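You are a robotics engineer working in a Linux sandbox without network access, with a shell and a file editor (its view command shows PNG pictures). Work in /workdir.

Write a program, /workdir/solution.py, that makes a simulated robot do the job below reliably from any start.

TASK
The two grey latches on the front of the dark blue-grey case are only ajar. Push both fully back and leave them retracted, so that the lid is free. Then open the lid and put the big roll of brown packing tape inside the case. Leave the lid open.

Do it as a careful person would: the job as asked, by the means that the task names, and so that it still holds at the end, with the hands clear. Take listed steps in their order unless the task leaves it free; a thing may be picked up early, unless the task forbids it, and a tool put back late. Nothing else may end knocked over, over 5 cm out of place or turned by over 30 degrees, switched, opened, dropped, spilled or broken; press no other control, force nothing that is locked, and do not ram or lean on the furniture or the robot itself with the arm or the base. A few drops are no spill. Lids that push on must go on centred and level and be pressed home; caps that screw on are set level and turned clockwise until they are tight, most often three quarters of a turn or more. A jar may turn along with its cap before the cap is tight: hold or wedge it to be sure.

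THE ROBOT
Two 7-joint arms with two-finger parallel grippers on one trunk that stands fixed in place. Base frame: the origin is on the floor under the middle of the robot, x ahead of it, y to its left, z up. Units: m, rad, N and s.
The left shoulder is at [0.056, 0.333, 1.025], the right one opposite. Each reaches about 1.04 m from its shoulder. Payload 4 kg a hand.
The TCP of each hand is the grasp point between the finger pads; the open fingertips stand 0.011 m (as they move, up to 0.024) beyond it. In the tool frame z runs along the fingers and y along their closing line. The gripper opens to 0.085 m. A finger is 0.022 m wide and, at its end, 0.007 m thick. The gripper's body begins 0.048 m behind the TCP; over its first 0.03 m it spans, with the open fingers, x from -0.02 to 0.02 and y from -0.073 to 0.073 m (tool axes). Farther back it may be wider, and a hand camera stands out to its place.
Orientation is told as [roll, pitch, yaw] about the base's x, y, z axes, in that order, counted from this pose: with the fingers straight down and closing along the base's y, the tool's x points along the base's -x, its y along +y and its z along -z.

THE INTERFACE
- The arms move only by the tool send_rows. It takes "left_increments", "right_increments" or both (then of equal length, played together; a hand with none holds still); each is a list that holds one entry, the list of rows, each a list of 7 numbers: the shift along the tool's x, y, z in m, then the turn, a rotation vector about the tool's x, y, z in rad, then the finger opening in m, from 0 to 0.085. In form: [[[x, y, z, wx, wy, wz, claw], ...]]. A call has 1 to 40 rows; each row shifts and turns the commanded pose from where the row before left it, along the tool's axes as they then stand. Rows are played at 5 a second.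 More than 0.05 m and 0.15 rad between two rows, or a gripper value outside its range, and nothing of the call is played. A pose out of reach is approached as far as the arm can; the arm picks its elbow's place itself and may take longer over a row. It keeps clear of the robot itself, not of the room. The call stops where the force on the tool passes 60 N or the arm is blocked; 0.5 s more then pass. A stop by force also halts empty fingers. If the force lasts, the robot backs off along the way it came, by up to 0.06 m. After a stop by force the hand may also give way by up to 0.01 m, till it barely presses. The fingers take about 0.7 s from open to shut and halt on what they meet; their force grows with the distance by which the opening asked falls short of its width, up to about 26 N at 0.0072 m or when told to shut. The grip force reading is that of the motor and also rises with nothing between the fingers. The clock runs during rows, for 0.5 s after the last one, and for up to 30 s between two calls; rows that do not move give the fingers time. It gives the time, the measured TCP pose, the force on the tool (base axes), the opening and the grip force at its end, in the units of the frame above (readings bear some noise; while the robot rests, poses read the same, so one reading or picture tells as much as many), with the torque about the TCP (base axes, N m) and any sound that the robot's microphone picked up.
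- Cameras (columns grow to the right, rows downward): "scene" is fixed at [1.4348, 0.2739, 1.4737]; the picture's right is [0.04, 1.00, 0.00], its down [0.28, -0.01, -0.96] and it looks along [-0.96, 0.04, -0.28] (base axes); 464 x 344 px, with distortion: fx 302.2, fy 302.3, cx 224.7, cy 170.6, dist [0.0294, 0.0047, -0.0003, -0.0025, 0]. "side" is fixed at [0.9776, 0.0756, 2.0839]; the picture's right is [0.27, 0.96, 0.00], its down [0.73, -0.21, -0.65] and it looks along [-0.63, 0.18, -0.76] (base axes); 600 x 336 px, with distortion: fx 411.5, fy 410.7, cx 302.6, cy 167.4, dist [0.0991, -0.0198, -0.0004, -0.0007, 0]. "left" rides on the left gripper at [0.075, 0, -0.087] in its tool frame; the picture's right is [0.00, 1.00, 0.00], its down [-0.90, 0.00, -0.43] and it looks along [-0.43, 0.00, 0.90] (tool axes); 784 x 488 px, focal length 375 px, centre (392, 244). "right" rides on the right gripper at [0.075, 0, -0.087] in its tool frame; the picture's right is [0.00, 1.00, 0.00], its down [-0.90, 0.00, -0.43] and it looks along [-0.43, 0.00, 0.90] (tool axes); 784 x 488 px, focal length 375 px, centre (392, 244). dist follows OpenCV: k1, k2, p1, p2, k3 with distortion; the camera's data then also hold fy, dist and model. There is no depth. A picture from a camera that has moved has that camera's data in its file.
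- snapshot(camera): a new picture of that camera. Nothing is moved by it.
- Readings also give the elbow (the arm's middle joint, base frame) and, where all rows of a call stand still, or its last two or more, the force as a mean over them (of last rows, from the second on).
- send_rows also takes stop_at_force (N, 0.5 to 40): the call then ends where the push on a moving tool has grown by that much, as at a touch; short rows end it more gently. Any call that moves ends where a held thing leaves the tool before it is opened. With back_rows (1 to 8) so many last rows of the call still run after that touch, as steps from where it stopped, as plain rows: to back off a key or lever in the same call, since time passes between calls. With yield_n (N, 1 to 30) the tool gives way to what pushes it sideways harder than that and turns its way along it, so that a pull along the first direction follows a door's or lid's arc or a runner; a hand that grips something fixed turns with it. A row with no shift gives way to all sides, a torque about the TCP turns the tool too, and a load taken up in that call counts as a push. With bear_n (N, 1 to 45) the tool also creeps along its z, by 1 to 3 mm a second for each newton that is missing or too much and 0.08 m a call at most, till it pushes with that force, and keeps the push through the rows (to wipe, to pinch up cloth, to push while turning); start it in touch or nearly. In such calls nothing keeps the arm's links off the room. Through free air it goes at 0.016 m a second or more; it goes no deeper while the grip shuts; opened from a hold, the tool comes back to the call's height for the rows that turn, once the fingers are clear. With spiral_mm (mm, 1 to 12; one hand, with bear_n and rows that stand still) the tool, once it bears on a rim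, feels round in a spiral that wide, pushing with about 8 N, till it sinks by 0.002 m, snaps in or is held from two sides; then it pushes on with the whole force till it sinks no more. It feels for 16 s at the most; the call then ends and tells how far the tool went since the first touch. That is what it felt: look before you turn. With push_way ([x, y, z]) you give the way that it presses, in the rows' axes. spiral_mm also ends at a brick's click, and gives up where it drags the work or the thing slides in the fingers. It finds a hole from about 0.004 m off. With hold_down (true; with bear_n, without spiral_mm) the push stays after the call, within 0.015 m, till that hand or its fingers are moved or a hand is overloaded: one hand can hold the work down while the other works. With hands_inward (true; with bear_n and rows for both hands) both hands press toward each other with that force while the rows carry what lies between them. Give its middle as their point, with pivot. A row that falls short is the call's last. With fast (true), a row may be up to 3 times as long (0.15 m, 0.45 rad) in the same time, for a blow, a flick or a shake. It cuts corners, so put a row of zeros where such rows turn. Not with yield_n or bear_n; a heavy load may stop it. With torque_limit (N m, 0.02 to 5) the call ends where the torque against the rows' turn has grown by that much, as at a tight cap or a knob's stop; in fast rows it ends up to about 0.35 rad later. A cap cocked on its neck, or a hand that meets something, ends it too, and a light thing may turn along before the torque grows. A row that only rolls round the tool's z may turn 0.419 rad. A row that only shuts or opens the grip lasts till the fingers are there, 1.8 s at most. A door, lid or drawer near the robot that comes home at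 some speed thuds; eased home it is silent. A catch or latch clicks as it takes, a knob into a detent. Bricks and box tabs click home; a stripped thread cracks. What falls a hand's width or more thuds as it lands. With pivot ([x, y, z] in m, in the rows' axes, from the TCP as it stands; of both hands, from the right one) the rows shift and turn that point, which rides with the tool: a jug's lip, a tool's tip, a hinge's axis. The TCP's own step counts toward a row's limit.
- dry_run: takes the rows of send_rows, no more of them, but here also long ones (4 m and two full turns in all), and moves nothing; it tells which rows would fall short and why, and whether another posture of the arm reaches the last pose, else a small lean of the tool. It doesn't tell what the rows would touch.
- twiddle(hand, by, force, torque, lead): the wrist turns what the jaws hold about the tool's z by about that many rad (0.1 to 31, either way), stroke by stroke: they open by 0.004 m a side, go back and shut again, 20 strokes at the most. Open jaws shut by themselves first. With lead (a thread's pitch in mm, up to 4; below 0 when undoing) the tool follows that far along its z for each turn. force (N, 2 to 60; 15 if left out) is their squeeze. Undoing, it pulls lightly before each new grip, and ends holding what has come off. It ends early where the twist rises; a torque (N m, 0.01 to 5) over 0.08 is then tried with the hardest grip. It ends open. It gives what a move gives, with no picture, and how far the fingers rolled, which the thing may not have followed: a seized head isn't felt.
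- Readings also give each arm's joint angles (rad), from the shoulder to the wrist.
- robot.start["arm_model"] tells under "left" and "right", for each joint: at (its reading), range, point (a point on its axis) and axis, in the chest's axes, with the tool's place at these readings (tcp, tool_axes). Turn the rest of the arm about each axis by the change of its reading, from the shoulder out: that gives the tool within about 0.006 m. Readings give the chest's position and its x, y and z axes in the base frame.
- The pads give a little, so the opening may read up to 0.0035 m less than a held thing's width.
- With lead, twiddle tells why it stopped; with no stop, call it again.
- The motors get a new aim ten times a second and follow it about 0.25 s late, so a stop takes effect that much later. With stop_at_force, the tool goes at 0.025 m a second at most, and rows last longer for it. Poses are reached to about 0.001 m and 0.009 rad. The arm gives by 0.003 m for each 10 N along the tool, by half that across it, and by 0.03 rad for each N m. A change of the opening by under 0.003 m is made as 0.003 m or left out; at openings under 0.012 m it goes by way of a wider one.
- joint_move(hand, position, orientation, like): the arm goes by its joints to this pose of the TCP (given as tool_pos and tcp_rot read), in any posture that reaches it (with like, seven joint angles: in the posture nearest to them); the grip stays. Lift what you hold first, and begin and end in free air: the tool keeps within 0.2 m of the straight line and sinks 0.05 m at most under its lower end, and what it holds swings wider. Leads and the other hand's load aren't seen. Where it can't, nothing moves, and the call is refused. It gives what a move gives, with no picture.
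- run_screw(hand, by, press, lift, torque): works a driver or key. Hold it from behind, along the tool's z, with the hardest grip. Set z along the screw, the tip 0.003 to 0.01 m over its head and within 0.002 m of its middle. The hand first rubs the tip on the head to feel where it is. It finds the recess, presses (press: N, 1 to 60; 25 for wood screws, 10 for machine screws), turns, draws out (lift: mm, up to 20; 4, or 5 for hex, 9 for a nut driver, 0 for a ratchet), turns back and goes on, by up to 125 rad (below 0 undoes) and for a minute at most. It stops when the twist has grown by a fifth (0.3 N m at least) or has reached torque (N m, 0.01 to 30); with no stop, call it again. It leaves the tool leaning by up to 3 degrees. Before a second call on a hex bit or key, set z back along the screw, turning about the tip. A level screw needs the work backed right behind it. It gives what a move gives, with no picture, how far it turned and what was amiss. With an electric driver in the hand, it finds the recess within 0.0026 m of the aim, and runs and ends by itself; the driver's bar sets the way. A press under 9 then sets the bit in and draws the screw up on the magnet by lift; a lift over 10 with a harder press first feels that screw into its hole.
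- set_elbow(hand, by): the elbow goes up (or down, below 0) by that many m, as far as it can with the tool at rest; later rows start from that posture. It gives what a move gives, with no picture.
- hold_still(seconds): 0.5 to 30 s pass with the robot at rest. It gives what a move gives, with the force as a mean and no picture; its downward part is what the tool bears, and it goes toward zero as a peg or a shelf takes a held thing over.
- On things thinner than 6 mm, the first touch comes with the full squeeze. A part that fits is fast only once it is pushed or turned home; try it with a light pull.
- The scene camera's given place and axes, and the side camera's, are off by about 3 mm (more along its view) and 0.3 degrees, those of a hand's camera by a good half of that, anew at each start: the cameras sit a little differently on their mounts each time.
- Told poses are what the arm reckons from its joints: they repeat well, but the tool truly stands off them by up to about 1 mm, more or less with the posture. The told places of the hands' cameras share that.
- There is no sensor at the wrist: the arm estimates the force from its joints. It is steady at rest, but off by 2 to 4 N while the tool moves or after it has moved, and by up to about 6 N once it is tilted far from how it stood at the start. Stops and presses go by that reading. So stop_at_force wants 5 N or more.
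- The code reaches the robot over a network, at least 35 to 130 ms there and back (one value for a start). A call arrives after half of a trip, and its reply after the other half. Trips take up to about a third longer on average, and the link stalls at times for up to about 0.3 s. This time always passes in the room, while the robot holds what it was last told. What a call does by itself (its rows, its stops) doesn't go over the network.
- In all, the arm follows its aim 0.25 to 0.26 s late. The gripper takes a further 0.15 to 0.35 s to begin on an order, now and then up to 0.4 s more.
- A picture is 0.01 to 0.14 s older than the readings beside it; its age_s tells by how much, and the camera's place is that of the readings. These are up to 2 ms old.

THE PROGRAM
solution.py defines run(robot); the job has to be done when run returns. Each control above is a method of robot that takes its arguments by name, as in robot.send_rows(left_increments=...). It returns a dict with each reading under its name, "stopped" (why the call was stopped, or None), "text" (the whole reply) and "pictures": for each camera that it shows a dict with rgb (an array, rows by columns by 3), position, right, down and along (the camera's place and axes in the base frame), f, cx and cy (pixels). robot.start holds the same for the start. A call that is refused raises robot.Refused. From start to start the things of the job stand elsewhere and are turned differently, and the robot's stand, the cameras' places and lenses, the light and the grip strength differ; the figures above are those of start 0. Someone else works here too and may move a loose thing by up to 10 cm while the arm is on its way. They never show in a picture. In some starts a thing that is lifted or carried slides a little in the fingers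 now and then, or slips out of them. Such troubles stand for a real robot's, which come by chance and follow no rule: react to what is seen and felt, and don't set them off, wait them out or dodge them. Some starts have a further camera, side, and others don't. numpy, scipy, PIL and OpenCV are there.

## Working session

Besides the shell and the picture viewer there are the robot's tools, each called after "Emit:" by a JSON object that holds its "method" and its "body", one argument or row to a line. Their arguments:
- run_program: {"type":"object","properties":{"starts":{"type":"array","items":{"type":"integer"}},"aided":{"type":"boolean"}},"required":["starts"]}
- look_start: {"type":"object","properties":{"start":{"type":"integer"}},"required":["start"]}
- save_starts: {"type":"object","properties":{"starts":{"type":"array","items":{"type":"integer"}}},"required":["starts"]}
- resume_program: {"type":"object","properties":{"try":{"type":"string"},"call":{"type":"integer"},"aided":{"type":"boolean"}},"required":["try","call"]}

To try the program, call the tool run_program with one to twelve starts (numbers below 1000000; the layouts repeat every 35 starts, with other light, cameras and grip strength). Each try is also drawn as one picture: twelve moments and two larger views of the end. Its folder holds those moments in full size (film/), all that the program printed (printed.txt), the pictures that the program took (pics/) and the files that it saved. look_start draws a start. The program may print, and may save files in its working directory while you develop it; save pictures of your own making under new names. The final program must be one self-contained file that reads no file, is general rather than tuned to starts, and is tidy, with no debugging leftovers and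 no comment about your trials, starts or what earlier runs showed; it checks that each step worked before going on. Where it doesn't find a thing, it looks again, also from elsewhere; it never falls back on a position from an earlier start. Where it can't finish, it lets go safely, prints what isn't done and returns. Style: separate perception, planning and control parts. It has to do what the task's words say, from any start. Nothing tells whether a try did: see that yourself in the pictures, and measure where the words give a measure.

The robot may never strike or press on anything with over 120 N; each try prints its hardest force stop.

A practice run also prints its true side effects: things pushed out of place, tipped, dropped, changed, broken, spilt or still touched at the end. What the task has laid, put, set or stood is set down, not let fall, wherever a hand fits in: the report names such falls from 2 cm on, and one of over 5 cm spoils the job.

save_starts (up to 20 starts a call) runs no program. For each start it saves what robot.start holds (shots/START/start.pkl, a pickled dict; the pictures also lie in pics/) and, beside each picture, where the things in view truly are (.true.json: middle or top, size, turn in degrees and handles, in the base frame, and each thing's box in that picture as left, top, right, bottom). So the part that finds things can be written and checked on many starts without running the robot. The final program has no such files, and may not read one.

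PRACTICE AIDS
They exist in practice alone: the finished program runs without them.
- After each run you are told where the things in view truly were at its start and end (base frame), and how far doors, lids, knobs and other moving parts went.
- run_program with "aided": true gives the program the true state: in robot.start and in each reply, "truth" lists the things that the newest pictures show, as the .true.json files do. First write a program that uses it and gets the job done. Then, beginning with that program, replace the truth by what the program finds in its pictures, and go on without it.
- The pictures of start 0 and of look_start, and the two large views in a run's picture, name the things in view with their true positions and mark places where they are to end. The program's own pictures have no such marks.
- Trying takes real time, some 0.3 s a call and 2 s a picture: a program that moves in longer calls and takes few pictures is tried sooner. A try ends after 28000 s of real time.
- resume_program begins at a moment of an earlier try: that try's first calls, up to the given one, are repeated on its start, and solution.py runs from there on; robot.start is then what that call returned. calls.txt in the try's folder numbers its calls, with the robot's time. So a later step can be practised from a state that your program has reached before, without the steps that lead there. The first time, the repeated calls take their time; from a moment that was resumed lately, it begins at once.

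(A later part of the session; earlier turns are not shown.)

```bash
cd /workdir; sed -n 1,520p solution.py
```

```text
"""Retract both latches of the transit case, open its lid and put the roll of tape inside.

Parts: geometry, perception, planning, control, and the task that ties them together.
The case frame has its origin on the floor under the middle of the case, x along the hinge
(to the right, seen from the front), y from the front to the back and z up.
"""
import itertools
from dataclasses import dataclass, replace
from functools import cached_property

import cv2
import numpy as np
from scipy import ndimage
from scipy.spatial.transform import Rotation

# ======================================================================================
# Geometry: the shapes of the things, and small helpers
# ======================================================================================

HANDS = ("left", "right")
TABLE_Z = 0.80
CASE_HALF_X, CASE_HALF_Y, CASE_WALL = 0.175, 0.135, 0.006
RIM_Z, LID_TOP_Z, CASE_FLOOR_Z = 1.05, 1.12, 0.808
HINGE = np.array([0.0, 0.136, RIM_Z])
LID_STOP = np.radians(105)
LATCH_XS = (-0.13, 0.13)
LATCH_PIVOT = np.array([0.0, -0.136, 1.022])
LATCH_HALF_WIDTH, LATCH_LENGTH, LATCH_DEPTH = 0.015, 0.0445, 0.0145
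LATCH_AJAR, LATCH_STOP = np.radians(25), np.radians(80)
KEEPER_UNDERSIDE_Z = 1.051
ROLL_OUTER, ROLL_INNER, ROLL_HEIGHT = 0.057, 0.038, 0.048
UPRIGHT = np.pi / 2

X_AXIS, Y_AXIS, Z_AXIS = np.eye(3)
TOOL_DOWN = np.diag([-1.0, 1.0, -1.0])


def unit(v):
    v = np.asarray(v, float)
    return v / np.linalg.norm(v, axis=-1, keepdims=True)


def rotation(axis, angle):
    return cv2.Rodrigues(np.asarray(axis, float) * angle)[0]


def tool_axes(z, x_hint):
    """Axes of a tool that points along z, with its x as near to x_hint as can be."""
    z = unit(z)
    x = unit(x_hint - z * np.dot(x_hint, z))
    return np.column_stack([x, np.cross(z, x), z])


def heading(angle):
    return np.stack([np.cos(angle), np.sin(angle), 0.0 * angle], -1)


def circle(radius, count, z=0.0):
    return radius * heading(np.arange(count) * 2 * np.pi / count) + z * Z_AXIS


def swung(points, angle, pivot):
    """Points turned by angle about a line along x through pivot."""
    return (np.asarray(points) - pivot) @ rotation(X_AXIS, angle).T + pivot


@dataclass(frozen=True)
class Pose:
    p: np.ndarray
    R: np.ndarray

    def shifted(self, by):
        return Pose(self.p + by, self.R)

    def backed(self, by):
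        return Pose(self.p - by * self.R[:, 2], self.R)

    def with_lid(self, angle):
        """This pose (case frame) carried along by the lid as it opens by angle."""
        return Pose(swung(self.p, -angle, HINGE), rotation(X_AXIS, -angle) @ self.R)


@dataclass(frozen=True)
class Case:
    x: float
    y: float
    yaw: float
    lid: float = 0.0

    @property
    def R(self):
        return rotation(Z_AXIS, self.yaw)

    @property
    def origin(self):
        return np.array([self.x, self.y, 0.0])

    def to_base(self, points):
        return np.asarray(points) @ self.R.T + self.origin

    def to_local(self, points):
        return (np.asarray(points) - self.origin) @ self.R

    def place(self, pose):
        return Pose(self.to_base(pose.p), self.R @ pose.R)


@dataclass(frozen=True)
class Roll:
    """The roll of tape as it rests on the table; with a tilt of a right angle it stands on its tread."""
    x: float
    y: float
    yaw: float = 0.0
    tilt: float = 0.0

    @property
    def R(self):
        return rotation(Z_AXIS, self.yaw) @ rotation(X_AXIS, self.tilt)

    @property
    def axis(self):
        return self.R[:, 2]

    @property
    def origin(self):
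        return np.array([self.x, self.y, TABLE_Z + ROLL_OUTER * np.sin(self.tilt) + ROLL_HEIGHT / 2 * np.cos(self.tilt)])


@dataclass(frozen=True)
class Box:
    """A box in the case frame, perhaps swung about a line along x."""
    low: tuple
    high: tuple
    angle: float = 0.0
    pivot: tuple = (0.0, 0.0, 0.0)

    def own(self, points):
        return swung(points, -self.angle, self.pivot) if self.angle else np.asarray(points)

    def distance(self, points):
        middle, half = np.add(self.low, self.high) / 2, np.subtract(self.high, self.low) / 2
        d = np.abs(self.own(points) - middle) - half
        return np.linalg.norm(np.maximum(d, 0), axis=-1) + np.minimum(d.max(-1), 0)

    def blocks(self, eye, points, shrink=0.0025):
        """Whether the box stands between the eye and each point."""
        start = self.own(eye)
        step = self.own(points) - start + 1e-9
        shrink = np.minimum(shrink, 0.15 * np.subtract(self.high, self.low))
        t0, t1 = (self.low + shrink - start) / step, (self.high - shrink - start) / step
        enter, leave = np.minimum(t0, t1).max(-1), np.maximum(t0, t1).min(-1)
        return (enter < leave) & (enter < 1) & (leave > 0)

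    def edges(self, spacing, bevel=0.001):
        """Points along the twelve edges, and the edge's direction at each."""
        low, high = np.add(self.low, bevel), np.subtract(self.high, bevel)
        points, directions = [], []
        for axis in range(3):
            others = [a for a in range(3) if a != axis]
            count = int((high[axis] - low[axis]) / spacing)
            for ends in itertools.product((low, high), repeat=2):
                run = np.zeros((count, 3))
                run[:, axis] = np.linspace(low[axis], high[axis], 2 * count + 1)[1::2]
                run[:, others] = ends[0][others[0]], ends[1][others[1]]
                points.append(run)
                directions.append(np.tile(np.eye(3)[axis], (count, 1)))
        return swung(np.vstack(points), self.angle, self.pivot), swung(np.vstack(directions), self.angle, 0.0)


def body_box(top=RIM_Z):
    return Box((-CASE_HALF_X, -CASE_HALF_Y, TABLE_Z), (CASE_HALF_X, CASE_HALF_Y, top))


def lid_box(angle):
    return Box((-CASE_HALF_X, -CASE_HALF_Y, RIM_Z), (CASE_HALF_X, CASE_HALF_Y, LID_TOP_Z), -angle, HINGE)


def case_boxes(lid):
    return [body_box(), lid_box(lid)] if lid else [body_box(LID_TOP_Z)]


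def wall_boxes():
    x, y, t = CASE_HALF_X, CASE_HALF_Y, CASE_WALL
    spans = [(-x, -y, t - x, y), (x - t, -y, x, y), (-x, -y, x, t - y), (-x, y - t, x, y)]
    return [Box((x0, y0, TABLE_Z), (x1, y1, RIM_Z)) for x0, y0, x1, y1 in spans]


def latch_boxes(x, angle):
    """The plate and the hook of the latch at x."""
    def part(out_from, up_from):
        low = LATCH_PIVOT + [x - LATCH_HALF_WIDTH, -LATCH_DEPTH, up_from]
        return Box(low, LATCH_PIVOT + [x + LATCH_HALF_WIDTH, -out_from, LATCH_LENGTH], angle, LATCH_PIVOT)
    return [part(0.0105, -0.003), part(0.0015, LATCH_LENGTH - 0.006)]


def latch_tip(x, angle):
    """The middle of the free edge of a latch's hook."""
    return swung(LATCH_PIVOT + [x, -0.0015, LATCH_LENGTH], angle, LATCH_PIVOT)


class Unfinished(Exception):
    """A step could not be done."""


# ======================================================================================
# Perception
# ======================================================================================

CLIPPED = 245


class Mount:
    """How a camera truly sits, against its told place: a shift and a turn in its own axes."""

    def __init__(self, on_hand):
        self.spread = np.array([0.0025, 0.0025, 0.004, 0.0045, 0.0045, 0.0045]) * (0.55 if on_hand else 1.0)
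        self.error = np.zeros(6)


class View:
    """One picture together with the geometry of its camera."""

    def __init__(self, picture, mount):
        self.rgb, self.mount = np.asarray(picture["rgb"]), mount
        self.told_position = np.asarray(picture["position"], float)
        self.told_axes = np.array([picture["right"], picture["down"], picture["along"]], float)
        self.focal = np.array([picture["f"], picture.get("fy", picture["f"])], float)
        self.centre = np.array([picture["cx"], picture["cy"]], float) - 0.5
        self.dist = np.asarray(picture.get("dist", np.zeros(5)), float)
        self.size = np.array(self.rgb.shape[1::-1])
        self.hidden = np.zeros(self.rgb.shape[:2], bool)
        smooth = cv2.GaussianBlur(self.rgb.astype(np.float32), (0, 0), 0.8)
        self.log = np.log(smooth + 12.0)

    @property
    def position(self):
        return self.told_position + self.mount.error[:3] @ self.told_axes

    @property
    def axes(self):
        return rotation(self.mount.error[3:], -1.0) @ self.told_axes

    @cached_property
    def blemishes(self):
        """Per pixel, from 0 to 1: how unlike the plain, cool grey of the case the picture is."""
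        soft = cv2.GaussianBlur(self.log, (0, 0), 1.0)
        slope = np.sqrt((cv2.Sobel(soft, cv2.CV_32F, 1, 0) ** 2 + cv2.Sobel(soft, cv2.CV_32F, 0, 1) ** 2).mean(2)) / 8
        warmth = soft[..., 0] - soft[..., 2]
        return np.maximum(np.clip((slope - 0.008) / 0.02, 0, 1), np.clip((warmth - 0.04) / 0.1, 0, 1))

    @cached_property
    def tan(self):
        """Per pixel, from 0 to 1: how much the picture has of the colour of packing tape."""
        red, green, blue = np.moveaxis(self.log, -1, 0)
        red = np.where(self.rgb[..., 0] > CLIPPED, np.maximum(red, green + 0.65 * (green - blue)), red)
        return np.clip((red - blue - 0.02) / 0.33, 0, 1) * np.clip((red - green + 0.05) / 0.05, 0, 1)

    def project(self, points):
        """Pixels of base-frame points, and whether each is in sight."""
        local = (points - self.position) @ self.axes.T
        depth = np.maximum(local[..., 2], 1e-3)
        x, y = local[..., 0] / depth, local[..., 1] / depth
        k1, k2, p1, p2, k3 = self.dist
        r2 = x * x + y * y
        ahead = (local[..., 2] > 0.03) & (r2 < 2.0)
        r2 = np.minimum(r2, 2.0)
        radial = 1 + r2 * (k1 + r2 * (k2 + r2 * k3))
        u = x * radial + 2 * p1 * x * y + p2 * (r2 + 2 * x * x)
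        v = y * radial + 2 * p2 * x * y + p1 * (r2 + 2 * y * y)
        pixels = np.stack([u, v], -1) * self.focal + self.centre
        inside = ahead & np.all((pixels > 2) & (pixels < self.size - 3), -1)
        return pixels, inside & ~self.hidden[self.index(pixels)]

    def index(self, pixels):
        whole = np.clip(np.rint(pixels), 0, self.size - 1).astype(np.intp)
        return whole[..., 1], whole[..., 0]

    def sample(self, image, pixels):
        """Bilinear values of an image with channels at the given pixels."""
        where = [pixels[..., 1], pixels[..., 0]]
        return np.stack([ndimage.map_coordinates(image[..., c], where, order=1, mode="nearest")
                         for c in range(image.shape[2])], -1)

    def rays(self, pixels):
        matrix = np.array([[self.focal[0], 0, self.centre[0]], [0, self.focal[1], self.centre[1]], [0, 0, 1]])
        flat = cv2.undistortPoints(np.asarray(pixels, float).reshape(-1, 1, 2), matrix, self.dist)[:, 0]
        return unit(np.column_stack([flat, np.ones(len(flat))]) @ self.axes)

    def hide(self, centres, radii):
        """Mark what these balls cover."""
        cols, rows = np.meshgrid(np.arange(1.5, self.size[0], 4), np.arange(1.5, self.size[1], 4))
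        offsets = centres - self.position
        along = self.rays(np.column_stack([cols.ravel(), rows.ravel()])) @ offsets.T
        covered = ((along > 0) & ((offsets ** 2).sum(1) - along ** 2 < radii ** 2)).any(1).reshape(cols.shape)
        self.hidden |= cv2.resize(covered.astype(np.uint8), tuple(self.size.tolist()), interpolation=cv2.INTER_NEAREST) > 0

    def balance(self):
        """Take out the camera's colour cast, going by what is marked as hidden: the robot's own grey parts."""
        depth = cv2.distanceTransform(self.hidden.astype(np.uint8), cv2.DIST_L2, 3)
        if depth.any():
            grey = self.log[(depth > np.median(depth[self.hidden])) & (self.rgb.max(-1) < CLIPPED)]
            if len(grey) > 50:
                self.log -= np.median(grey - grey.mean(1, keepdims=True), 0)

def visible_edges(view, case, boxes, spacing):
    """The points on the edges of these boxes of the case that the view shows, and the edges' directions."""
    points, directions = map(np.vstack, zip(*(box.edges(spacing) for box in boxes)))
    eye = case.to_local(view.position)
    seen = view.project(case.to_base(points))[1]
    for box in case_boxes(case.lid) + boxes:
        seen &= ~box.blocks(eye, points)
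    return case.to_base(points[seen]), directions[seen] @ case.R.T


def case_outline(view, case):
    return visible_edges(view, case, case_boxes(case.lid), 0.01)


def edge_axes(view, points, directions):
    """The pixels of points on an edge, and the directions along and across that edge in the picture."""
    pixels = view.project(points)[0]
    along = unit(view.project(points + 0.002 * directions)[0] - pixels + 1e-9)
    return pixels, along, along[:, ::-1] * [1, -1]


def colour_step(view, pixels, way):
    return view.sample(view.log, pixels + 0.75 * way) - view.sample(view.log, pixels - 0.75 * way)


def edge_support(view, points, directions, slack):
    """How many of the points lie within slack (m) of an edge of the picture that runs their way."""
    if not len(points):
        return 0.0
    pixels, along, across = edge_axes(view, points, directions)
    span = np.maximum(1.0, slack * view.focal[0] / np.linalg.norm(points - view.position, axis=1))
    spots = pixels[:, None] + (span[:, None] * np.linspace(-1, 1, 7))[..., None] * across[:, None]
    steps = [np.sqrt((colour_step(view, spots, way[:, None]) ** 2).mean(-1)) for way in (across, along)]
    return float(np.clip((steps[0] - 2.5 * steps[1] - 0.01).max(1) / 0.03, 0, 1).sum())


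def match_edges(view, points, directions, reach):
    """For each point, the clearest edge of the picture within reach (m) of it.

    Gives the gap to that edge (m), how the gap shrinks as the point moves (camera axes),
    the size of a pixel at the point, and the trust in the match."""
    local = (points - view.position) @ view.axes.T
    pixel = local[:, 2] / view.focal[0]
    shares = np.linspace(-1, 1, 41)
    span = np.clip(reach / pixel, 2.5, 30)
    pixels, along, across = (part[:, None, None] for part in edge_axes(view, points, directions))
    spots = pixels + (span[:, None] * shares)[..., None, None] * across + np.array([-3.0, -1.0, 1.0, 3.0])[:, None] * along
    strength = np.sqrt((colour_step(view, spots, across).mean(2) ** 2).mean(-1))
    across = across[:, 0, 0]
    best = (strength * np.exp(-0.7 * shares ** 2)).argmax(1)
    trust = np.clip((strength[np.arange(len(best)), best] - 0.015) / 0.06, 0, 1) * (np.abs(shares[best]) < 1)
    slope = np.column_stack([across, -(across * local[:, :2]).sum(1) / local[:, 2]])
    return shares[best] * span * pixel, slope, pixel, trust


def fit_edges(views, place, outline, reaches, calibrate=False):
    """Move a thing on the table till its outline lies on the pictures' edges, searching ever nearer.

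    With calibrate, the mounts of the cameras are corrected along with it."""
    mounts = list(dict.fromkeys(view.mount for view in views)) if calibrate else []
    prior = np.concatenate([[0.02, 0.02, 0.1]] + [mount.spread for mount in mounts]) ** -2.0
    for reach in reaches:
        matches = []
        for view in views:
            points, directions = outline(view, place)
            if len(points) < 8:
                continue
            gap, slope, pixel, trust = match_edges(view, points, directions, reach)
            pull = slope @ view.axes
            by_mount = -np.column_stack([slope, np.cross((points - view.position) @ view.axes.T, slope)])
            J = np.column_stack([pull[:, :2], np.cross(points - place.origin, pull)[:, 2]]
                                + [by_mount * (mount is view.mount) for mount in mounts])
            matches.append((J, gap, np.hypot(0.4 * pixel, 0.0006), trust))
        if not matches:
            break
        J, gap, noise, trust = map(np.concatenate, zip(*matches))
        known = np.concatenate([np.zeros(3)] + [mount.error for mount in mounts])
        step = np.zeros(len(prior))
        for tolerance in np.geomspace(reach, reach / 5, 8):
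            weight = trust / (8 * noise ** 2) / (1 + ((gap - J @ step) / np.maximum(tolerance, noise)) ** 2) ** 2
            step = np.linalg.solve((J.T * weight) @ J + np.diag(prior), (J.T * weight) @ gap - prior * known)
        place = replace(place, x=place.x + step[0], y=place.y + step[1], yaw=place.yaw + step[2])
        for mount, change in zip(mounts, step[3:].reshape(-1, 6)):
            mount.error += change
    return place


def oriented_edge_maps(view, bins=12):
    """For each direction of a line: from 0 to 1, how clearly such a line passes near each pixel."""
    gx, gy = (cv2.Sobel(view.log, cv2.CV_32F, *order) / 8 for order in ((1, 0), (0, 1)))
    maps = []
    for angle in np.arange(bins) * np.pi / bins:
        across = np.sqrt(((gy * np.cos(angle) - gx * np.sin(angle)) ** 2).mean(2))
        along = np.sqrt(((gx * np.cos(angle) + gy * np.sin(angle)) ** 2).mean(2))
        clear = np.clip((across - 2.0 * along - 0.01) / 0.05, 0, 1).astype(np.float32)
        maps.append(cv2.dilate(cv2.GaussianBlur(clear, (0, 0), 0.8), np.ones((5, 5), np.uint8)))
    return np.array(maps)


def grid_within_reach(step, least_distance, z):
    grid = np.stack(np.meshgrid(np.arange(-0.5, 1.3, step), np.arange(-1.4, 1.4, step), [z]), -1).reshape(-1, 3)
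    distance = np.hypot(grid[:, 0], grid[:, 1])
    return grid[(distance > least_distance) & (distance < 1.4)]


def search_case(views, count=8):
    """The likeliest places of the shut case on the table; its front and back are not told apart."""
    grid = grid_within_reach(0.02, 0.35, 0.0)
    disc = np.vstack([circle(radius, 10, LID_TOP_Z) for radius in (0.04, 0.1)])
    bad, seen = np.zeros(len(grid)), np.zeros(len(grid))
    for view in views:
        pixels, ok = view.project(grid[:, None] + disc)
        bad += (view.blemishes[view.index(pixels)] * ok).sum(1)
        seen += ok.sum(1)
    grid = grid[(seen >= 8) & (bad < 0.3 * seen)]
    if not len(grid):
        return []

    box = body_box(LID_TOP_Z)
    points, directions = box.edges(0.04)
    top = np.array([[x, y, LID_TOP_Z] for x in np.linspace(-0.145, 0.145, 7) for y in np.linspace(-0.105, 0.105, 5)])
    middle, half = np.add(box.low, box.high) / 2, np.subtract(box.high, box.low) / 2
    outward = np.sign(points - middle) * (directions == 0)
    yaws = np.radians(np.arange(0, 180, 4))
    score = np.zeros((len(yaws), len(grid)))
    for view in views:
        maps = oriented_edge_maps(view)
        for i, yaw in enumerate(yaws):
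            R = rotation(Z_AXIS, yaw)
            world = grid[:, None] + points @ R.T
            pixels, ok = view.project(world)
            eye = (view.position - grid) @ R - middle
            ok &= (eye[:, None] * outward > half).any(-1)
            run = view.project(world + 0.01 * directions @ R.T)[0] - pixels
            which = np.rint(np.arctan2(run[..., 1], run[..., 0]) * len(maps) / np.pi).astype(int) % len(maps)
            score[i] += ((maps[(which, *view.index(pixels))] - 0.25) * ok).sum(1)
            pixels, ok = view.project(grid[:, None] + top @ R.T)
            score[i] += ((0.2 - view.blemishes[view.index(pixels)]) * ok).sum(1)
    found = []
    for _ in range(count):
        i, j = np.unravel_index(score.argmax(), score.shape)
        found.append(Case(grid[j, 0], grid[j, 1], yaws[i]))
        score[np.ix_(np.abs(np.sin(yaws - yaws[i])) < 0.2, np.linalg.norm(grid - grid[j], axis=1) < 0.05)] = -1e9
    return found


def case_evidence(views, case):
    """How well the pictures bear out a case at this place: clear edges around plain faces."""
    faces = [] if case.lid else [[x, y, LID_TOP_Z] for x in np.linspace(-0.155, 0.155, 10) for y in np.linspace(-0.115, 0.115, 8)]
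    for z in np.linspace(0.85, 0.98, 4):
        faces += [[x, s * CASE_HALF_Y, z] for x in np.linspace(-0.15, 0.15, 6) for s in (-1, 1)]
        faces += [[s * CASE_HALF_X, y, z] for y in np.linspace(-0.11, 0.11, 5) for s in (-1, 1)]
    faces, boxes = np.array(faces), case_boxes(case.lid)
    total, count = 0.0, 0
    for view in views:
        points, directions = visible_edges(view, case, boxes, 0.015)
        pixels, ok = view.project(case.to_base(faces))
        ok &= ~np.any([box.blocks(case.to_local(view.position), faces) for box in boxes], 0)
        total += edge_support(view, points, directions, 0.002) - view.blemishes[view.index(pixels[ok])].sum()
        count += len(points)
    return total / (count + 30)


def best_case(views, guesses, reach):
    """How sure the best fitting of these cases is, and that case (None if there are no guesses)."""
    fits = [fit_edges(views, guess, case_outline, reach / np.array([1, 2, 4, 8])) for guess in guesses]
    return max(((case_evidence(views, case), case) for case in fits), key=lambda entry: entry[0], default=(0.0, None))


def places_around(case, span, count):
    shifts = itertools.product(np.linspace(-span, span, count), repeat=2)
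    return [replace(case, x=case.x + dx, y=case.y + dy) for dx, dy in shifts]


def outline_score(views, case, boxes, spacing, slack):
    """The length of the edges of these boxes that the pictures bear out, less a toll on all that they should show."""
    outlines = [visible_edges(view, case, boxes, spacing) for view in views]
    return spacing * sum(edge_support(view, points, directions, slack) - 0.4 * len(points)
                         for view, (points, directions) in zip(views, outlines))


def latch_angle(view, case, x):
    """How far the latch at x stands back, or None if it is not seen there."""
    score, angle = max((outline_score([view], place, latch_boxes(x, angle), 0.002, 0.0015), angle)
                       for place in places_around(case, 0.003, 3) for angle in np.radians(np.arange(0, 81, 5)))
    return angle if score > 0.06 else None


def lid_angle(views, case):
    return max(np.linspace(0, LID_STOP, 8), key=lambda a: outline_score(views, replace(case, lid=a), [lid_box(a)], 0.01, 0.004))


ROLL_LIKELY, ROLL_SEEN, ROLL_SURE = 0.45, 0.55, 0.78


def in_sight(view, case, points):
    """Pixels of base-frame points, and whether each is in sight past the case."""
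    pixels, seen = view.project(points)
    if case:
        for box in wall_boxes() + [lid_box(case.lid)]:
            seen &= ~box.blocks(case.to_local(view.position), case.to_local(points))
    return pixels, seen


def roll_outline(view, roll, case):
    """The points on the roll's four rims and two flanks that the view shows, and the edges' directions."""
    eye = (view.position - roll.origin) @ roll.R
    half = ROLL_HEIGHT / 2 - 0.0005
    rims = np.vstack([circle(radius, 48, z) for radius in (ROLL_OUTER, ROLL_INNER) for z in (half, -half)])
    graze = np.arccos(min(ROLL_OUTER / np.hypot(*eye[:2]), 1.0))
    flanks = np.array([ROLL_OUTER * heading(np.arctan2(eye[1], eye[0]) + side * graze) + z * Z_AXIS
                       for side in (-1, 1) for z in np.linspace(-0.7, 0.7, 5) * half])
    points = np.vstack([rims, flanks])
    directions = np.vstack([unit(np.cross(Z_AXIS, rims)), np.tile(Z_AXIS, (len(flanks), 1))])
    way = points[:, None] + unit(eye - points)[:, None] * np.geomspace(0.003, 0.13, 30)[:, None]
    radius = np.hypot(way[..., 0], way[..., 1])
```

```bash
cd /workdir; sed -n 520,1040p solution.py
```

```text
    radius = np.hypot(way[..., 0], way[..., 1])
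    covered = ((radius > ROLL_INNER + 0.0005) & (radius < ROLL_OUTER - 0.0005) & (np.abs(way[..., 2]) < half)).any(1)
    points, directions = points @ roll.R.T + roll.origin, directions @ roll.R.T
    seen = in_sight(view, case, points)[1] & ~covered
    return points[seen], directions[seen]


def tan_contrast(view, case, middles, R):
    """For rolls with these middles: how much more tan each is than its surroundings, and what share is in sight."""
    solid = np.vstack([circle(0.05, 12, z) for z in (-0.018, 0.018)]) @ R.T
    ray = unit(middles - view.position)
    across = unit(np.cross(ray, Z_AXIS + 1e-3))
    around = circle(0.075, 16)[:, :2] @ np.stack([across, np.cross(ray, across)], 1)
    means = []
    for offsets in (around, solid):
        pixels, seen = in_sight(view, case, middles[:, None] + offsets)
        means.append((view.tan[view.index(pixels)] * seen).sum(1) / np.maximum(seen.sum(1), 1))
    return means[1] - means[0], seen.mean(1)


def search_roll(views, case, spots, tilt, count=4):
    """The likeliest places of the roll on these spots, resting at this tilt."""
    yaws = np.radians(range(0, 180 if tilt == UPRIGHT else 360, 15)) if tilt else np.zeros(1)
    middles = spots + Roll(0, 0, 0, tilt).origin
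    likely = np.zeros(len(middles), bool)
    for view in views:
        pixels, seen = view.project(middles[:, None] + circle(0.035, 4))
        likely |= (view.tan[view.index(pixels)] * seen).max(1) > 0.25

    def likeness(yaw):
        return sum(np.prod(tan_contrast(view, case, middles, Roll(0, 0, yaw, tilt).R), 0) for view in views)

    middles = middles[likely]
    middles = middles[np.argsort(-likeness(0.0))[:600]]
    score = np.array([likeness(yaw) for yaw in yaws])
    found = []
    while len(found) < count and score.size and score.max() > 0.1:
        i, j = np.unravel_index(score.argmax(), score.shape)
        found.append(Roll(*middles[j, :2], yaws[i], tilt))
        score[np.ix_(np.cos(yaws - yaws[i]) > 0.85, np.linalg.norm(middles - middles[j], axis=1) < 0.03)] = 0
    return found


def roll_evidence(views, case, roll):
    """How well the pictures bear out the roll at this place: clear rims on a tan patch."""
    total, count = 0.0, 0
    for view in views:
        points, directions = roll_outline(view, roll, case)
        contrast = tan_contrast(view, case, roll.origin[None], roll.R)[0][0]
        total += edge_support(view, points, directions, 0.0015) * np.clip(contrast / 0.5, 0, 1)
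        count += len(points)
    return total / (count + 15)


def best_roll(views, case, spots, tilt):
    """How sure the best fitting roll at this tilt is, and that roll (None if nothing is like one)."""
    def outline(view, roll):
        return roll_outline(view, roll, case)

    fits = [fit_edges(views, guess, outline, (0.012, 0.006, 0.003)) for guess in search_roll(views, case, spots, tilt)]
    sets = [views] + [[view] for view in views]
    return max(((roll_evidence(some, case, roll), roll) for roll in fits for some in sets),
               key=lambda entry: entry[0], default=(0.0, None))


def table_spots(case, near=None, span=0.15):
    """Where the roll could rest on the table: anywhere within reach, or within span of near."""
    spots = grid_within_reach(0.01, 0.2, 0.0)
    spots = spots[body_box().distance(case.to_local(spots + RIM_Z * Z_AXIS)) > 0.015]
    return spots[np.linalg.norm(spots[:, :2] - near.origin[:2], axis=1) < span] if near else spots


def find_roll(views, case, near=None):
    """How sure the best fitting roll on the table (within a hand's width of near, if given) is, and that roll.

    It mostly lies flat; after a fall it may stand on its tread or lean on something."""
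    sureness, roll = 0.0, None
    for tilt in (0.0, UPRIGHT, *np.radians(range(10, 90, 10))):
        leaning = 0 < tilt < UPRIGHT
        if sureness > ROLL_SURE or (leaning and not roll):
            break
        evidence, fit = best_roll(views, case, table_spots(case, roll, 0.05) if leaning else table_spots(case, near), tilt)
        if evidence - 0.08 * leaning > sureness:
            sureness, roll = evidence - 0.08 * leaning, fit
    return sureness, roll


def roll_is_inside(views, case):
    """Whether a good part of the roll shows low down in the open case, where nothing else is tan."""
    step = 0.008
    grid = case.to_base([[x, y, CASE_FLOOR_Z + 0.03] for x in np.arange(-0.16, 0.161, step) for y in np.arange(-0.12, 0.121, step)])
    for view in views:
        pixels, seen = in_sight(view, case, grid)
        if (view.tan[view.index(pixels[seen])] > 0.4).sum() * step ** 2 > 0.002:
            return True
    return False


def clutter(views, case, roll):
    """Spots on the table's plane that show colour instead of its grey: other things, or the floor past its edge."""
    spots = grid_within_reach(0.01, 0.2, TABLE_Z + 0.01)
    spots = spots[np.linalg.norm(spots - roll.origin, axis=1) < 0.8]
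    busy = np.zeros(len(spots), bool)
    for view in views:
        pixels, seen = in_sight(view, case, spots)
        red, green, blue = view.log[view.index(pixels)].T
        past_roll = np.linalg.norm(np.cross(unit(spots - view.position), roll.origin - view.position), axis=1) > 0.075
        busy |= seen & ((green - np.maximum(red, blue) > 0.15) | (past_roll & (view.tan[view.index(pixels)] > 0.5)))
    return spots[busy]

# ======================================================================================
# Planning
# ======================================================================================

FINGER_HALF_WIDTH = 0.011
OPEN, OPEN_TIP, SHUT_TIP = 0.085, 0.011, 0.0235
CAMERA_IN_TOOL = np.array([0.075, 0.0, -0.087])
CAMERA_AXES_IN_TOOL = np.array([[0.0, -0.902, -0.431], [1.0, 0.0, 0.0], [0.0, -0.431, 0.902]])

# Balls (x, y, z, radius in the tool frame) that cover the hand behind its fingers, and the wrist.
HAND_BALLS = np.array(
    [[0, y, -0.072, 0.024] for y in (-0.05, -0.025, 0, 0.025, 0.05)]
    + [[0, 0, z, 0.043] for z in (-0.105, -0.135)]
    + [[0, 0, z, 0.048] for z in (-0.17, -0.21, -0.25)]
    + [[0.075, 0, -0.1, 0.033], [0.055, -0.025, -0.165, 0.025], [0.055, 0.025, -0.165, 0.025]])
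# Balls along the arm: from joint, to joint, share of the way, radius.
LINK_BALLS = ([(1, 3, t, 0.055) for t in np.linspace(0.2, 0.85, 5)] + [(3, 5, 0.0, 0.07)]
              + [(3, 5, t, 0.05) for t in np.linspace(0.2, 0.8, 4)] + [(3, 5, 1.0, 0.062)])


class Arm:
    """Kinematics of one arm. Every method takes whole batches of postures."""

    def __init__(self, start, hand):
        model, chest = start["arm_model"][hand], np.asarray(start["chest position"], float)
        self.hand = hand
        self.rest = np.asarray(model["at"], float)
        self.low, self.high = np.asarray(model["range"], float).T
        self.points = np.asarray(model["point"], float) + chest
        self.axes = unit(model["axis"])
        self.tcp = np.asarray(model["tcp"], float) + chest
        self.tool = Rotation.from_matrix(np.asarray(model["tool_axes"], float).T).as_matrix()
        self.cross = np.array([np.cross(np.eye(3), axis) for axis in self.axes])
        self.shoulder = np.array([*self.points[0, :2], self.points[1, 2]])

    def forward(self, q):
        """TCP, tool axes, and the places and axes of the joints."""
        turn = np.asarray(q) - self.rest
        R, shift = np.broadcast_to(np.eye(3), turn.shape[:-1] + (3, 3)), 0.0
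        points, axes = [], []
        for i, cross in enumerate(self.cross):
            points.append(R @ self.points[i] + shift)
            axes.append(R @ self.axes[i])
            angle = turn[..., i, None, None]
            R = R @ (np.eye(3) + np.sin(angle) * cross + (1 - np.cos(angle)) * (cross @ cross))
            shift = points[-1] - R @ self.points[i]
        return R @ self.tcp + shift, R @ self.tool, np.stack(points, -2), np.stack(axes, -2)

    def pose(self, q):
        return Pose(*self.forward(q)[:2])

    def solve(self, q, p, R, steps, settle=0.0):
        """Follow the shortest way in the joints to the poses (p, R), as the robot does.

        With settle, the spare freedom is used to draw the joints off their ends.
        Gives the postures and what is left of the error (m)."""
        for step in range(steps + 1):
            tcp, axes_now, points, axes = self.forward(q)
            turn = Rotation.from_matrix(R @ axes_now.swapaxes(-1, -2)).as_rotvec()
            error = np.concatenate([p - tcp, 0.25 * turn], -1)
            if step == steps:
                return q, np.linalg.norm(error, axis=-1)
            J = np.concatenate([np.cross(axes, tcp[:, None] - points), 0.25 * axes], -1).swapaxes(-1, -2)
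            drift = -(settle if step < steps - 5 else 0.0) * ((2 * q - self.low - self.high) / (self.high - self.low)) ** 3
            wanted = error - (J @ drift[..., None])[..., 0]
            dq = drift + (J.swapaxes(-1, -2) @ np.linalg.solve(J @ J.swapaxes(-1, -2) + 2e-4 * np.eye(6), wanted[..., None]))[..., 0]
            q = np.clip(q + dq * np.minimum(1, 0.5 / (np.abs(dq).max(-1, keepdims=True) + 1e-9)), self.low, self.high)

    def room(self, q):
        """How far the nearest joint is from its end (rad); a stretched elbow counts as at its end."""
        room = np.minimum(q - self.low, self.high - q)
        room[..., 3] = np.minimum(q[..., 3] - 0.25, self.high[3] - q[..., 3] + 0.1)
        return room.min(-1)

    def balls(self, q, tool_balls):
        """Centres and radii of balls that cover the arm's links, followed by those that ride on the tool."""
        tcp, R, points, _ = self.forward(q)
        links = np.stack([points[..., a, :] * (1 - t) + points[..., b, :] * t for a, b, t, _ in LINK_BALLS], -2)
        riding = tcp[..., None, :] + tool_balls[:, :3] @ R.swapaxes(-1, -2)
        return np.concatenate([links, riding], -2), np.r_[[ball[3] for ball in LINK_BALLS], tool_balls[:, 3]]

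    def capsules(self, q):
        """The arm in one posture as an obstacle to the other: (from, to, radius)."""
        tcp, R, points, _ = self.forward(q)
        return [(self.shoulder * [1, 1, 0], self.shoulder, 0.06), (points[1], points[3], 0.065),
                (points[3], points[5], 0.065), (points[5], tcp - 0.03 * R[:, 2], 0.09)]


def finger_balls(opening):
    return np.array([[0, s * (opening / 2 + out), z, r] for s in (-1, 1)
                     for out, z, r in ((0.003, 0.012, 0.013), (0.008, -0.012, 0.016), (0.018, -0.038, 0.018))])


def segment_distance(points, a, b):
    along = np.clip((points - a) @ (b - a) / ((b - a) @ (b - a) + 1e-12), 0, 1)
    return np.linalg.norm(points - a - along[..., None] * (b - a), axis=-1)


FITTINGS = Box((-0.15, -0.185, 1.0), (0.15, -CASE_HALF_Y, 1.065))
MAST = [(np.array([-0.08, 0, 0.7]), np.array([-0.08, 0, 1.5]), 0.04),
        (np.array([-0.08, 0, 1.55]), np.array([-0.08, 0, 1.55]), 0.13)]
CLUTTER_TOP_Z = 0.97
REAR_LIMIT_X = -0.4


@dataclass(frozen=True)
class Scene:
    """What an arm has to keep clear of at one point of a route."""
    case: Case
    boxes: list
    fingers: float = None            # their opening, or None where they are meant to touch the case
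    hand_floor: float = CLUTTER_TOP_Z
    finger_dip: float = 0.0          # how far the fingers may go below the hand's floor

    def gaps(self, arm, q, other_arm):
        """For each ball of the arm in turn: its gap to the floor, to the things around and to the arm's own parts."""
        tool_balls = HAND_BALLS if self.fingers is None else np.vstack([HAND_BALLS, finger_balls(self.fingers)])
        centres, radii = arm.balls(q, tool_balls)
        links = len(LINK_BALLS)
        floor = np.repeat([CLUTTER_TOP_Z - 0.04, self.hand_floor, self.hand_floor - self.finger_dip],
                          [links, len(HAND_BALLS), len(tool_balls) - len(HAND_BALLS)])
        around = [centres[..., 0] - REAR_LIMIT_X] + [segment_distance(centres, a, b) - r - 0.02 for a, b, r in MAST + other_arm]
        if self.case:
            local = self.case.to_local(centres)
            around += [box.distance(local) for box in self.boxes]
        column = segment_distance(centres[..., links - 2:, :], arm.shoulder * [1, 1, 0], arm.shoulder) - 0.075
        upper_arm = np.linalg.norm(centres[..., links:, None, :] - centres[..., None, :4, :], axis=-1).min(-1) - 0.065
        return np.concatenate([centres[..., 2] - floor - radii, np.min(around, 0) - radii,
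                               column - radii[links - 2:], upper_arm - radii[links:]], -1)

    def clearance(self, arm, q, other_arm):
        return self.gaps(arm, q, other_arm).min(-1)


def free_air(case, opening=OPEN):
    """The scene for moves that are to touch nothing. A case that is not found yet may stand anywhere."""
    if case is None:
        return Scene(None, [], opening, LID_TOP_Z + 0.02)
    return Scene(case, case_boxes(case.lid) + [FITTINGS], opening)


@dataclass(frozen=True)
class Option:
    """One way to do a step: named waypoints in the base frame, and how little it is liked."""
    cost: float
    way: list                        # of (name, Pose)


@dataclass(frozen=True)
class Route:
    hand: str
    option: Option
    start: np.ndarray                # the posture at the first waypoint
    cost: float


def seed_postures(arm, p, R):
    """Elbow-up postures with the wrist in the right direction, one for each of some turns of the wrist."""
    wrist = p - 0.31 * R[:, :, 2] - arm.shoulder
    base = np.arctan2(wrist[:, 1], wrist[:, 0]) * arm.axes[0, 2]
    seeds = []
    for q5, q6, q7 in ((0, 1, -1.5), (0, 1, 1.5), (0, -1, -1.5), (0, -1, 1.5)):
        seeds.append(np.column_stack([base, np.tile([0.5, 0, 1.4, q5, q6, q7], (len(p), 1))]))
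    return seeds


def rank_routes(arm, q_now, other_arm, options, scenes, least_gap=0.008):
    """Play every option through on the arm's model, from several postures; the feasible ones, best first.

    All options have the same number of waypoints, and scenes gives one scene for each."""
    if not options:
        return []
    P = np.array([[pose.p for _, pose in option.way] for option in options])
    Rs = np.array([[pose.R for _, pose in option.way] for option in options])
    reach = np.linalg.norm(P - 0.31 * Rs[..., 2] - arm.shoulder, axis=-1)
    within = np.flatnonzero((reach.max(1) < 0.728) & (reach.min(1) > 0.25))
    if not len(within):
        return []
    seeds = seed_postures(arm, P[within, 0], Rs[within, 0]) + [np.tile(q_now, (len(within), 1))]
    which = np.tile(within, len(seeds))
    q, error = arm.solve(np.vstack(seeds), P[which, 0], Rs[which, 0], steps=25, settle=0.3)
    start, room, gap, jump = q, np.full(len(q), np.inf), np.full(len(q), np.inf), np.zeros(len(q))
    for k, scene in zip(range(P.shape[1]), scenes):
        before = max(k - 1, 0)
        turns = Rotation.from_matrix(Rs[:, before].swapaxes(1, 2) @ Rs[:, k]).as_rotvec()
        shifts = P[:, k] - P[:, before]
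        count = int(np.ceil(max(np.linalg.norm(shifts[which], axis=1).max() / 0.04,
                                np.linalg.norm(turns[which], axis=1).max() / 0.25, 1)))
        for share in np.arange(1, count + 1) / count:
            if k:
                aim = Rs[which, before] @ Rotation.from_rotvec(turns[which] * share).as_matrix()
                reached, error = arm.solve(q, P[which, before] + shifts[which] * share, aim, steps=3)
                jump, q = np.abs(reached - q).max(1), reached
            room = np.minimum(room, arm.room(q))
            gap = np.minimum(gap, scene.clearance(arm, q, other_arm))
            good = (error < 0.002) & (jump < 0.6) & (room > 0.12) & (gap > least_gap)
            which, q, start, room, gap = which[good], q[good], start[good], room[good], gap[good]
            if not len(which):
                return []
    costs = (np.array([option.cost for option in options])[which] + 0.12 * np.abs(start - q_now).max(1)
             + 4 * np.maximum(0.5 - room, 0) + 40 * np.maximum(least_gap + 0.025 - gap, 0))
    return [Route(arm.hand, options[which[i]], start[i], costs[i]) for i in np.argsort(costs)]


def joint_line(q0, q1, count):
    return np.moveaxis(np.linspace(q0, q1, count), 0, -2)


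def plan_transit(arm, q0, q1, scene, other_arm, rng, detour=False):
    """Postures to pass from q0 to q1 in straight, clear moves of the joints, or None.

    A gap may be narrow only where, and as far as, it is so at either end."""
    ends = scene.gaps(arm, np.array([q0, q1]), other_arm)
    share = np.linspace(0, 1, 30)[:, None]

    def clear(a, b, gaps_a, gaps_b):
        needed = np.minimum(0.04, np.minimum(gaps_a + 0.1 * share, gaps_b + 0.1 * (1 - share)) - 0.004)
        return (scene.gaps(arm, joint_line(a, b, len(share)), other_arm) > needed).all((-2, -1))

    corners = [q0, q1] if not detour and clear(q0, q1, *ends) else None
    for spread in (0.25, 0.4, 0.6, 0.9):
        if corners:
            break
        vias = q0 + (q1 - q0) * rng.uniform(0.1, 0.9, (200, 1)) + rng.normal(0, spread, (200, 7))
        vias = np.clip(vias, arm.low + 0.3, arm.high - 0.3)
        vias = vias[scene.clearance(arm, vias, other_arm) > 0.05]
        vias = vias[clear(q0, vias, ends[0], 1.0) & clear(vias, q1, 1.0, ends[1])]
        if len(vias):
            corners = [q0, vias[(np.linalg.norm(vias - q0, axis=1) + np.linalg.norm(vias - q1, axis=1)).argmin()], q1]
    return corners and [q for a, b in zip(corners, corners[1:]) for q in short_hops(arm, a, b)]


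def short_hops(arm, q0, q1):
    """Split a move of the joints till the tool keeps near a straight line in each part."""
    path = arm.forward(joint_line(q0, q1, 20))[0]
    if segment_distance(path, path[0], path[-1]).max() < 0.15 and path[:, 2].min() > path[[0, -1], 2].min() - 0.035:
        return [q1]
    middle = (q0 + q1) / 2
    return short_hops(arm, q0, middle) + short_hops(arm, middle, q1)


def camera_pose(eye, target, spin):
    """The tool pose that puts its camera at eye with the target above the fingers in the picture."""
    z = unit(target - eye)
    upright = tool_axes(z, np.cross(z, Z_AXIS + 1e-3))
    camera = upright @ rotation(Z_AXIS, spin) @ rotation(X_AXIS, -0.2)
    R = Rotation.from_matrix(camera @ CAMERA_AXES_IN_TOOL.T).as_matrix()
    return Pose(eye - R @ CAMERA_IN_TOOL, R)


def look_options(case, target, distance, bearings, elevations, rng, count=120):
    """Views of the target from within these ranges of bearing and elevation, their middles preferred."""
    options = []
    for a, b, spin in rng.uniform(-1, 1, (count, 3)):
        bearing, elevation = np.interp(a, (-1, 1), bearings), np.interp(b, (-1, 1), elevations)
        eye = target + distance * (np.cos(elevation) * heading(bearing) + np.sin(elevation) * Z_AXIS)
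        cost = 0.4 * (a * a + b * b) + 0.8 * np.sin(spin * np.pi) ** 2
        options.append(Option(cost, [("ready", camera_pose(eye, target, spin * np.pi))]))
    return options, [free_air(case)]


def park_options(case, arm):
    """Places beside the shoulder, clear of the case however far its lid is open."""
    side = np.sign(arm.shoulder[1])
    options = [Option(0.02 * abs(bearing - 100), [("ready", Pose(spot, rotation(Z_AXIS, yaw) @ TOOL_DOWN))])
               for bearing in (70, 100, 130) for yaw in np.radians(np.arange(0, 360, 45))
               for spot in [arm.shoulder + 0.3 * heading(side * np.radians(bearing)) + 0.2 * Z_AXIS]]
    scene = free_air(case)
    return options, [replace(scene, boxes=scene.boxes + [lid_box(angle) for angle in np.linspace(0, LID_STOP, 6)])]


def near_side(case):
    """-1 or 1: at which end of the case's x the robot stands."""
    return 1.0 if case.to_local(np.zeros(3))[0] > 0 else -1.0


def latch_options(case, x):
    """The shut fingers lie slantwise on the hook of the latch and carry it round to its stop."""
    options = []
    for slope, skew, flip in itertools.product(np.radians([30, 40]), np.radians(np.arange(-60, 61, 15)), (-1, 1)):
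        under = np.array([0, -np.sin(slope), -np.cos(slope)])
        inward = np.array([0, np.cos(slope), -np.sin(slope)])
        z = np.cos(skew) * inward + np.sin(skew) * X_AXIS
        R = tool_axes(z, flip * np.cross(under, z))
        lead = FINGER_HALF_WIDTH * np.sin(skew)
        offset = -0.009 * under + (0.009 - abs(lead)) * inward + lead * X_AXIS - SHUT_TIP * z
        arc = [Pose(latch_tip(x, angle) + offset, R) for angle in np.linspace(LATCH_AJAR, LATCH_STOP + 0.18, 12)]
        clear = arc[0].backed(0.065).shifted([0, -0.008, 0.025])
        way = ([("ready", clear), ("above", arc[0].shifted([0, -0.003, 0.015]))] + [("push", pose) for pose in arc]
               + [("leave", arc[-1].shifted([0, -0.005, 0.04])), ("leave", clear)])
        options.append(Option(0.4 * abs(skew) + slope, [(name, case.place(pose)) for name, pose in way]))
    return options, itertools.repeat(Scene(case, case_boxes(case.lid)))


def jaw_axes(swing, slope, pitch, flip):
    """Axes of jaws that close along the lid's normal: swung round it, sloped about the hinge and pitched."""
    level = np.array([[flip, 0, 0], [0, 0, 1], [0, -flip, 0]])
    return rotation(X_AXIS, -slope) @ rotation(Z_AXIS, -swing) @ rotation(X_AXIS, -pitch) @ level


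LID_ANGLES = np.radians([4, 9, 15, 22, 29, 36, 43, 50, 54, 59, 63, 67, 71, 76, 81, 86, 92, 99, 105])


def under_keeper(corner, R):
    """The open tool (case frame) with the leading corner of its lower pad at this point."""
    lead = FINGER_HALF_WIDTH * R[:, 0] * np.sign(R[1, 0])
    return Pose(corner - lead + OPEN / 2 * R[:, 1] * np.sign(R[2, 1]) - OPEN_TIP * R[:, 2], R)


def lid_options(case, rng, count=400):
    """The lower of the open fingers lifts the lid by a latch's keeper, while the upper one reaches over its top.

    Near its balance, where it is light, the fingers slide farther on and along to the nearer corner.
    The lid lies loosely between them all the way, and they ease it over to its stop."""
    away = -near_side(case)
    options = []
    for _ in range(count):
        far, early, flip = rng.random() < 0.45, rng.random() < 0.4, rng.choice((-1, 1))
        keeper_x = away * LATCH_XS[far]
        last_x = keeper_x if far and rng.random() < 0.4 else -away * (CASE_HALF_X - 0.024)
        first, entering = rng.uniform((42, 10), (55, 45)) if far else rng.uniform((48, 30), (84, 84))
        last = rng.uniform(5, 45) if last_x == keeper_x else rng.uniform(40, 100)
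        entry, moved, turned = np.radians((54, 67, 80) if early else (76, 86, 99))
        knots = (0, entry / 2, entry, moved if far else entry + 0.01, turned, LID_STOP)
        swings = np.radians([first, first + (entering - first) * rng.random(), entering, entering, (entering + 3 * last) / 4, last])
        pitches = np.radians(np.r_[0, 0, 0, 0, rng.choice((0, 0, -8, -15), 2)])
        corner = np.array([keeper_x + away * np.interp(swings[:3].max(), (1.0, 1.4), (0.006, 0.0)),
                           -CASE_HALF_Y - 0.001, KEEPER_UNDERSIDE_Z])

        def axes(angle, slope=0.0):
            return jaw_axes(away * np.interp(angle, knots, swings), slope, np.interp(angle, knots, pitches), flip)

        def riding(angle):
            slope = np.interp(angle, (entry - 0.4, entry - 0.07), np.radians([12, 16 if early else 12]))
            inset = np.interp(angle, (0.1, entry - 0.07, entry), (0, 0.003, 0.013 if early else 0.003))
            return under_keeper(corner + [0, inset, -0.2 * inset], axes(angle, slope)).with_lid(angle)

        def caging(angle):
            x = np.interp(angle, (entry + 0.05, moved + 0.07), (keeper_x if far else last_x, last_x))
            height = (RIM_Z + LID_TOP_Z) / 2 - 0.03 * np.sin(np.interp(angle, knots, pitches))
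            return Pose([x, 0.02 - CASE_HALF_Y, height] - OPEN_TIP * axes(angle)[:, 2], axes(angle)).with_lid(angle)

        hook = riding(0.0).shifted([0, 0, -0.0065])
        way = ([("ready", hook.backed(0.04).shifted([0, -0.035, 0.004])), ("near", hook.shifted([-away * 0.005, -0.02, 0.002])),
                ("hook", hook)] + [("swing", riding(angle) if angle <= entry else caging(angle)) for angle in LID_ANGLES]
               + [("leave", caging(LID_STOP).backed(0.085))])
        cost = (0.6 * far + 0.3 * early + 1.5 * max(swings[:3].max() - 1.2, 0)
                + 0.4 * np.abs(np.diff(swings)).sum() + np.abs(pitches).max())
        options.append(Option(cost, [(name, case.place(pose)) for name, pose in way]))
    return options, [Scene(case, case_boxes(angle)) for angle in (0, 0, 0, *LID_ANGLES, LID_STOP)]


GRIP_DEPTH, GRIP_TIP, GRIP_OPENING, RELEASE_OPENING = 0.04, 0.022, 0.052, 0.042
FRONT_LANE_Y = -0.26
ROOM_INSIDE = np.array([CASE_HALF_X, CASE_HALF_Y]) - CASE_WALL - ROLL_OUTER - 0.02


def roll_grip(tilt, flip):
    """The tool as it pinches the roll's wall, in the roll's own frame.

    It comes down on the face that looks along z, tilted about its closing line toward x."""
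    z = np.array([np.sin(tilt), 0.0, -np.cos(tilt)])
    depth = GRIP_DEPTH * np.cos(tilt) ** 1.2
    tips = np.array([depth * np.tan(tilt) / 2, flip[0] * (ROLL_OUTER + ROLL_INNER) / 2,
                     ROLL_HEIGHT / 2 - depth + FINGER_HALF_WIDTH * np.sin(tilt)])
    return Pose(tips - GRIP_TIP * z, tool_axes(z, flip[1] * np.cross(Y_AXIS, z)))


def bearing_of(point, seen_from):
    return np.arctan2(point[1] - seen_from[1], point[0] - seen_from[0])


def nearness(clutter, points, margin):
    """From 0 to 1: how far into the margin around these points the clutter comes."""
    gaps = np.linalg.norm(clutter[:, None, :2] - np.asarray(points)[:, :2], axis=-1)
    return max(1 - gaps.min(initial=margin) / margin, 0.0)


@dataclass(frozen=True)
class Hold:
    """How a hand has the roll and turns it on the way."""
    grip: Pose                       # the tool in the roll's frame
    first: np.ndarray                # the axes of that frame at the pick-up
    spin: np.ndarray                 # the turn from there to the set-down, as a rotation vector
    shoulder: np.ndarray

    def at(self, middle, turned=0.0, lean=0.0):
        """The tool with the roll's middle at this point, after this share of the turn, leaned to spare the arm's reach."""
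        R = rotation(heading(bearing_of(middle, self.shoulder) - np.pi / 2), lean) @ rotation(self.spin, turned) @ self.first
        return Pose(middle + R @ self.grip.p, R @ self.grip.R)


def draw_hold(roll, end, tilt, shoulder, rng):
    """A hold at this tilt, somewhere round the roll's wall, that leaves the roll flat at the end."""
    aside, turn = rng.normal(0, (0.5 if tilt else 2.0, 0.4)) * rng.choice((1, 1, 3))
    grip = roll_grip(tilt, rng.choice((-1, 1), 2))
    face = roll.axis * (rng.choice((-1, 1)) if roll.tilt == UPRIGHT else 1)
    first = tool_axes(face, heading(bearing_of(roll.origin, shoulder) + aside) - 1.5 * Z_AXIS)
    last = rotation(Z_AXIS, bearing_of(end, shoulder) + aside + turn)
    return Hold(grip, first, Rotation.from_matrix(last @ first.T).as_rotvec(), shoulder)


def pick_way(roll, hold):
    """The waypoints that bring the fingers round the roll's wall and lift it off the table."""
    grasp = hold.at(roll.origin)
    ready = grasp.backed(0.13)
    aloft = ready.shifted(max(CLUTTER_TOP_Z + 0.04 - ready.p[2], 0.0) * Z_AXIS)
    return [("aloft", aloft), ("ready", ready), ("near", grasp.backed(0.05)), ("grasp", grasp),
            ("lift", hold.at(roll.origin + 0.025 * Z_AXIS))]
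```

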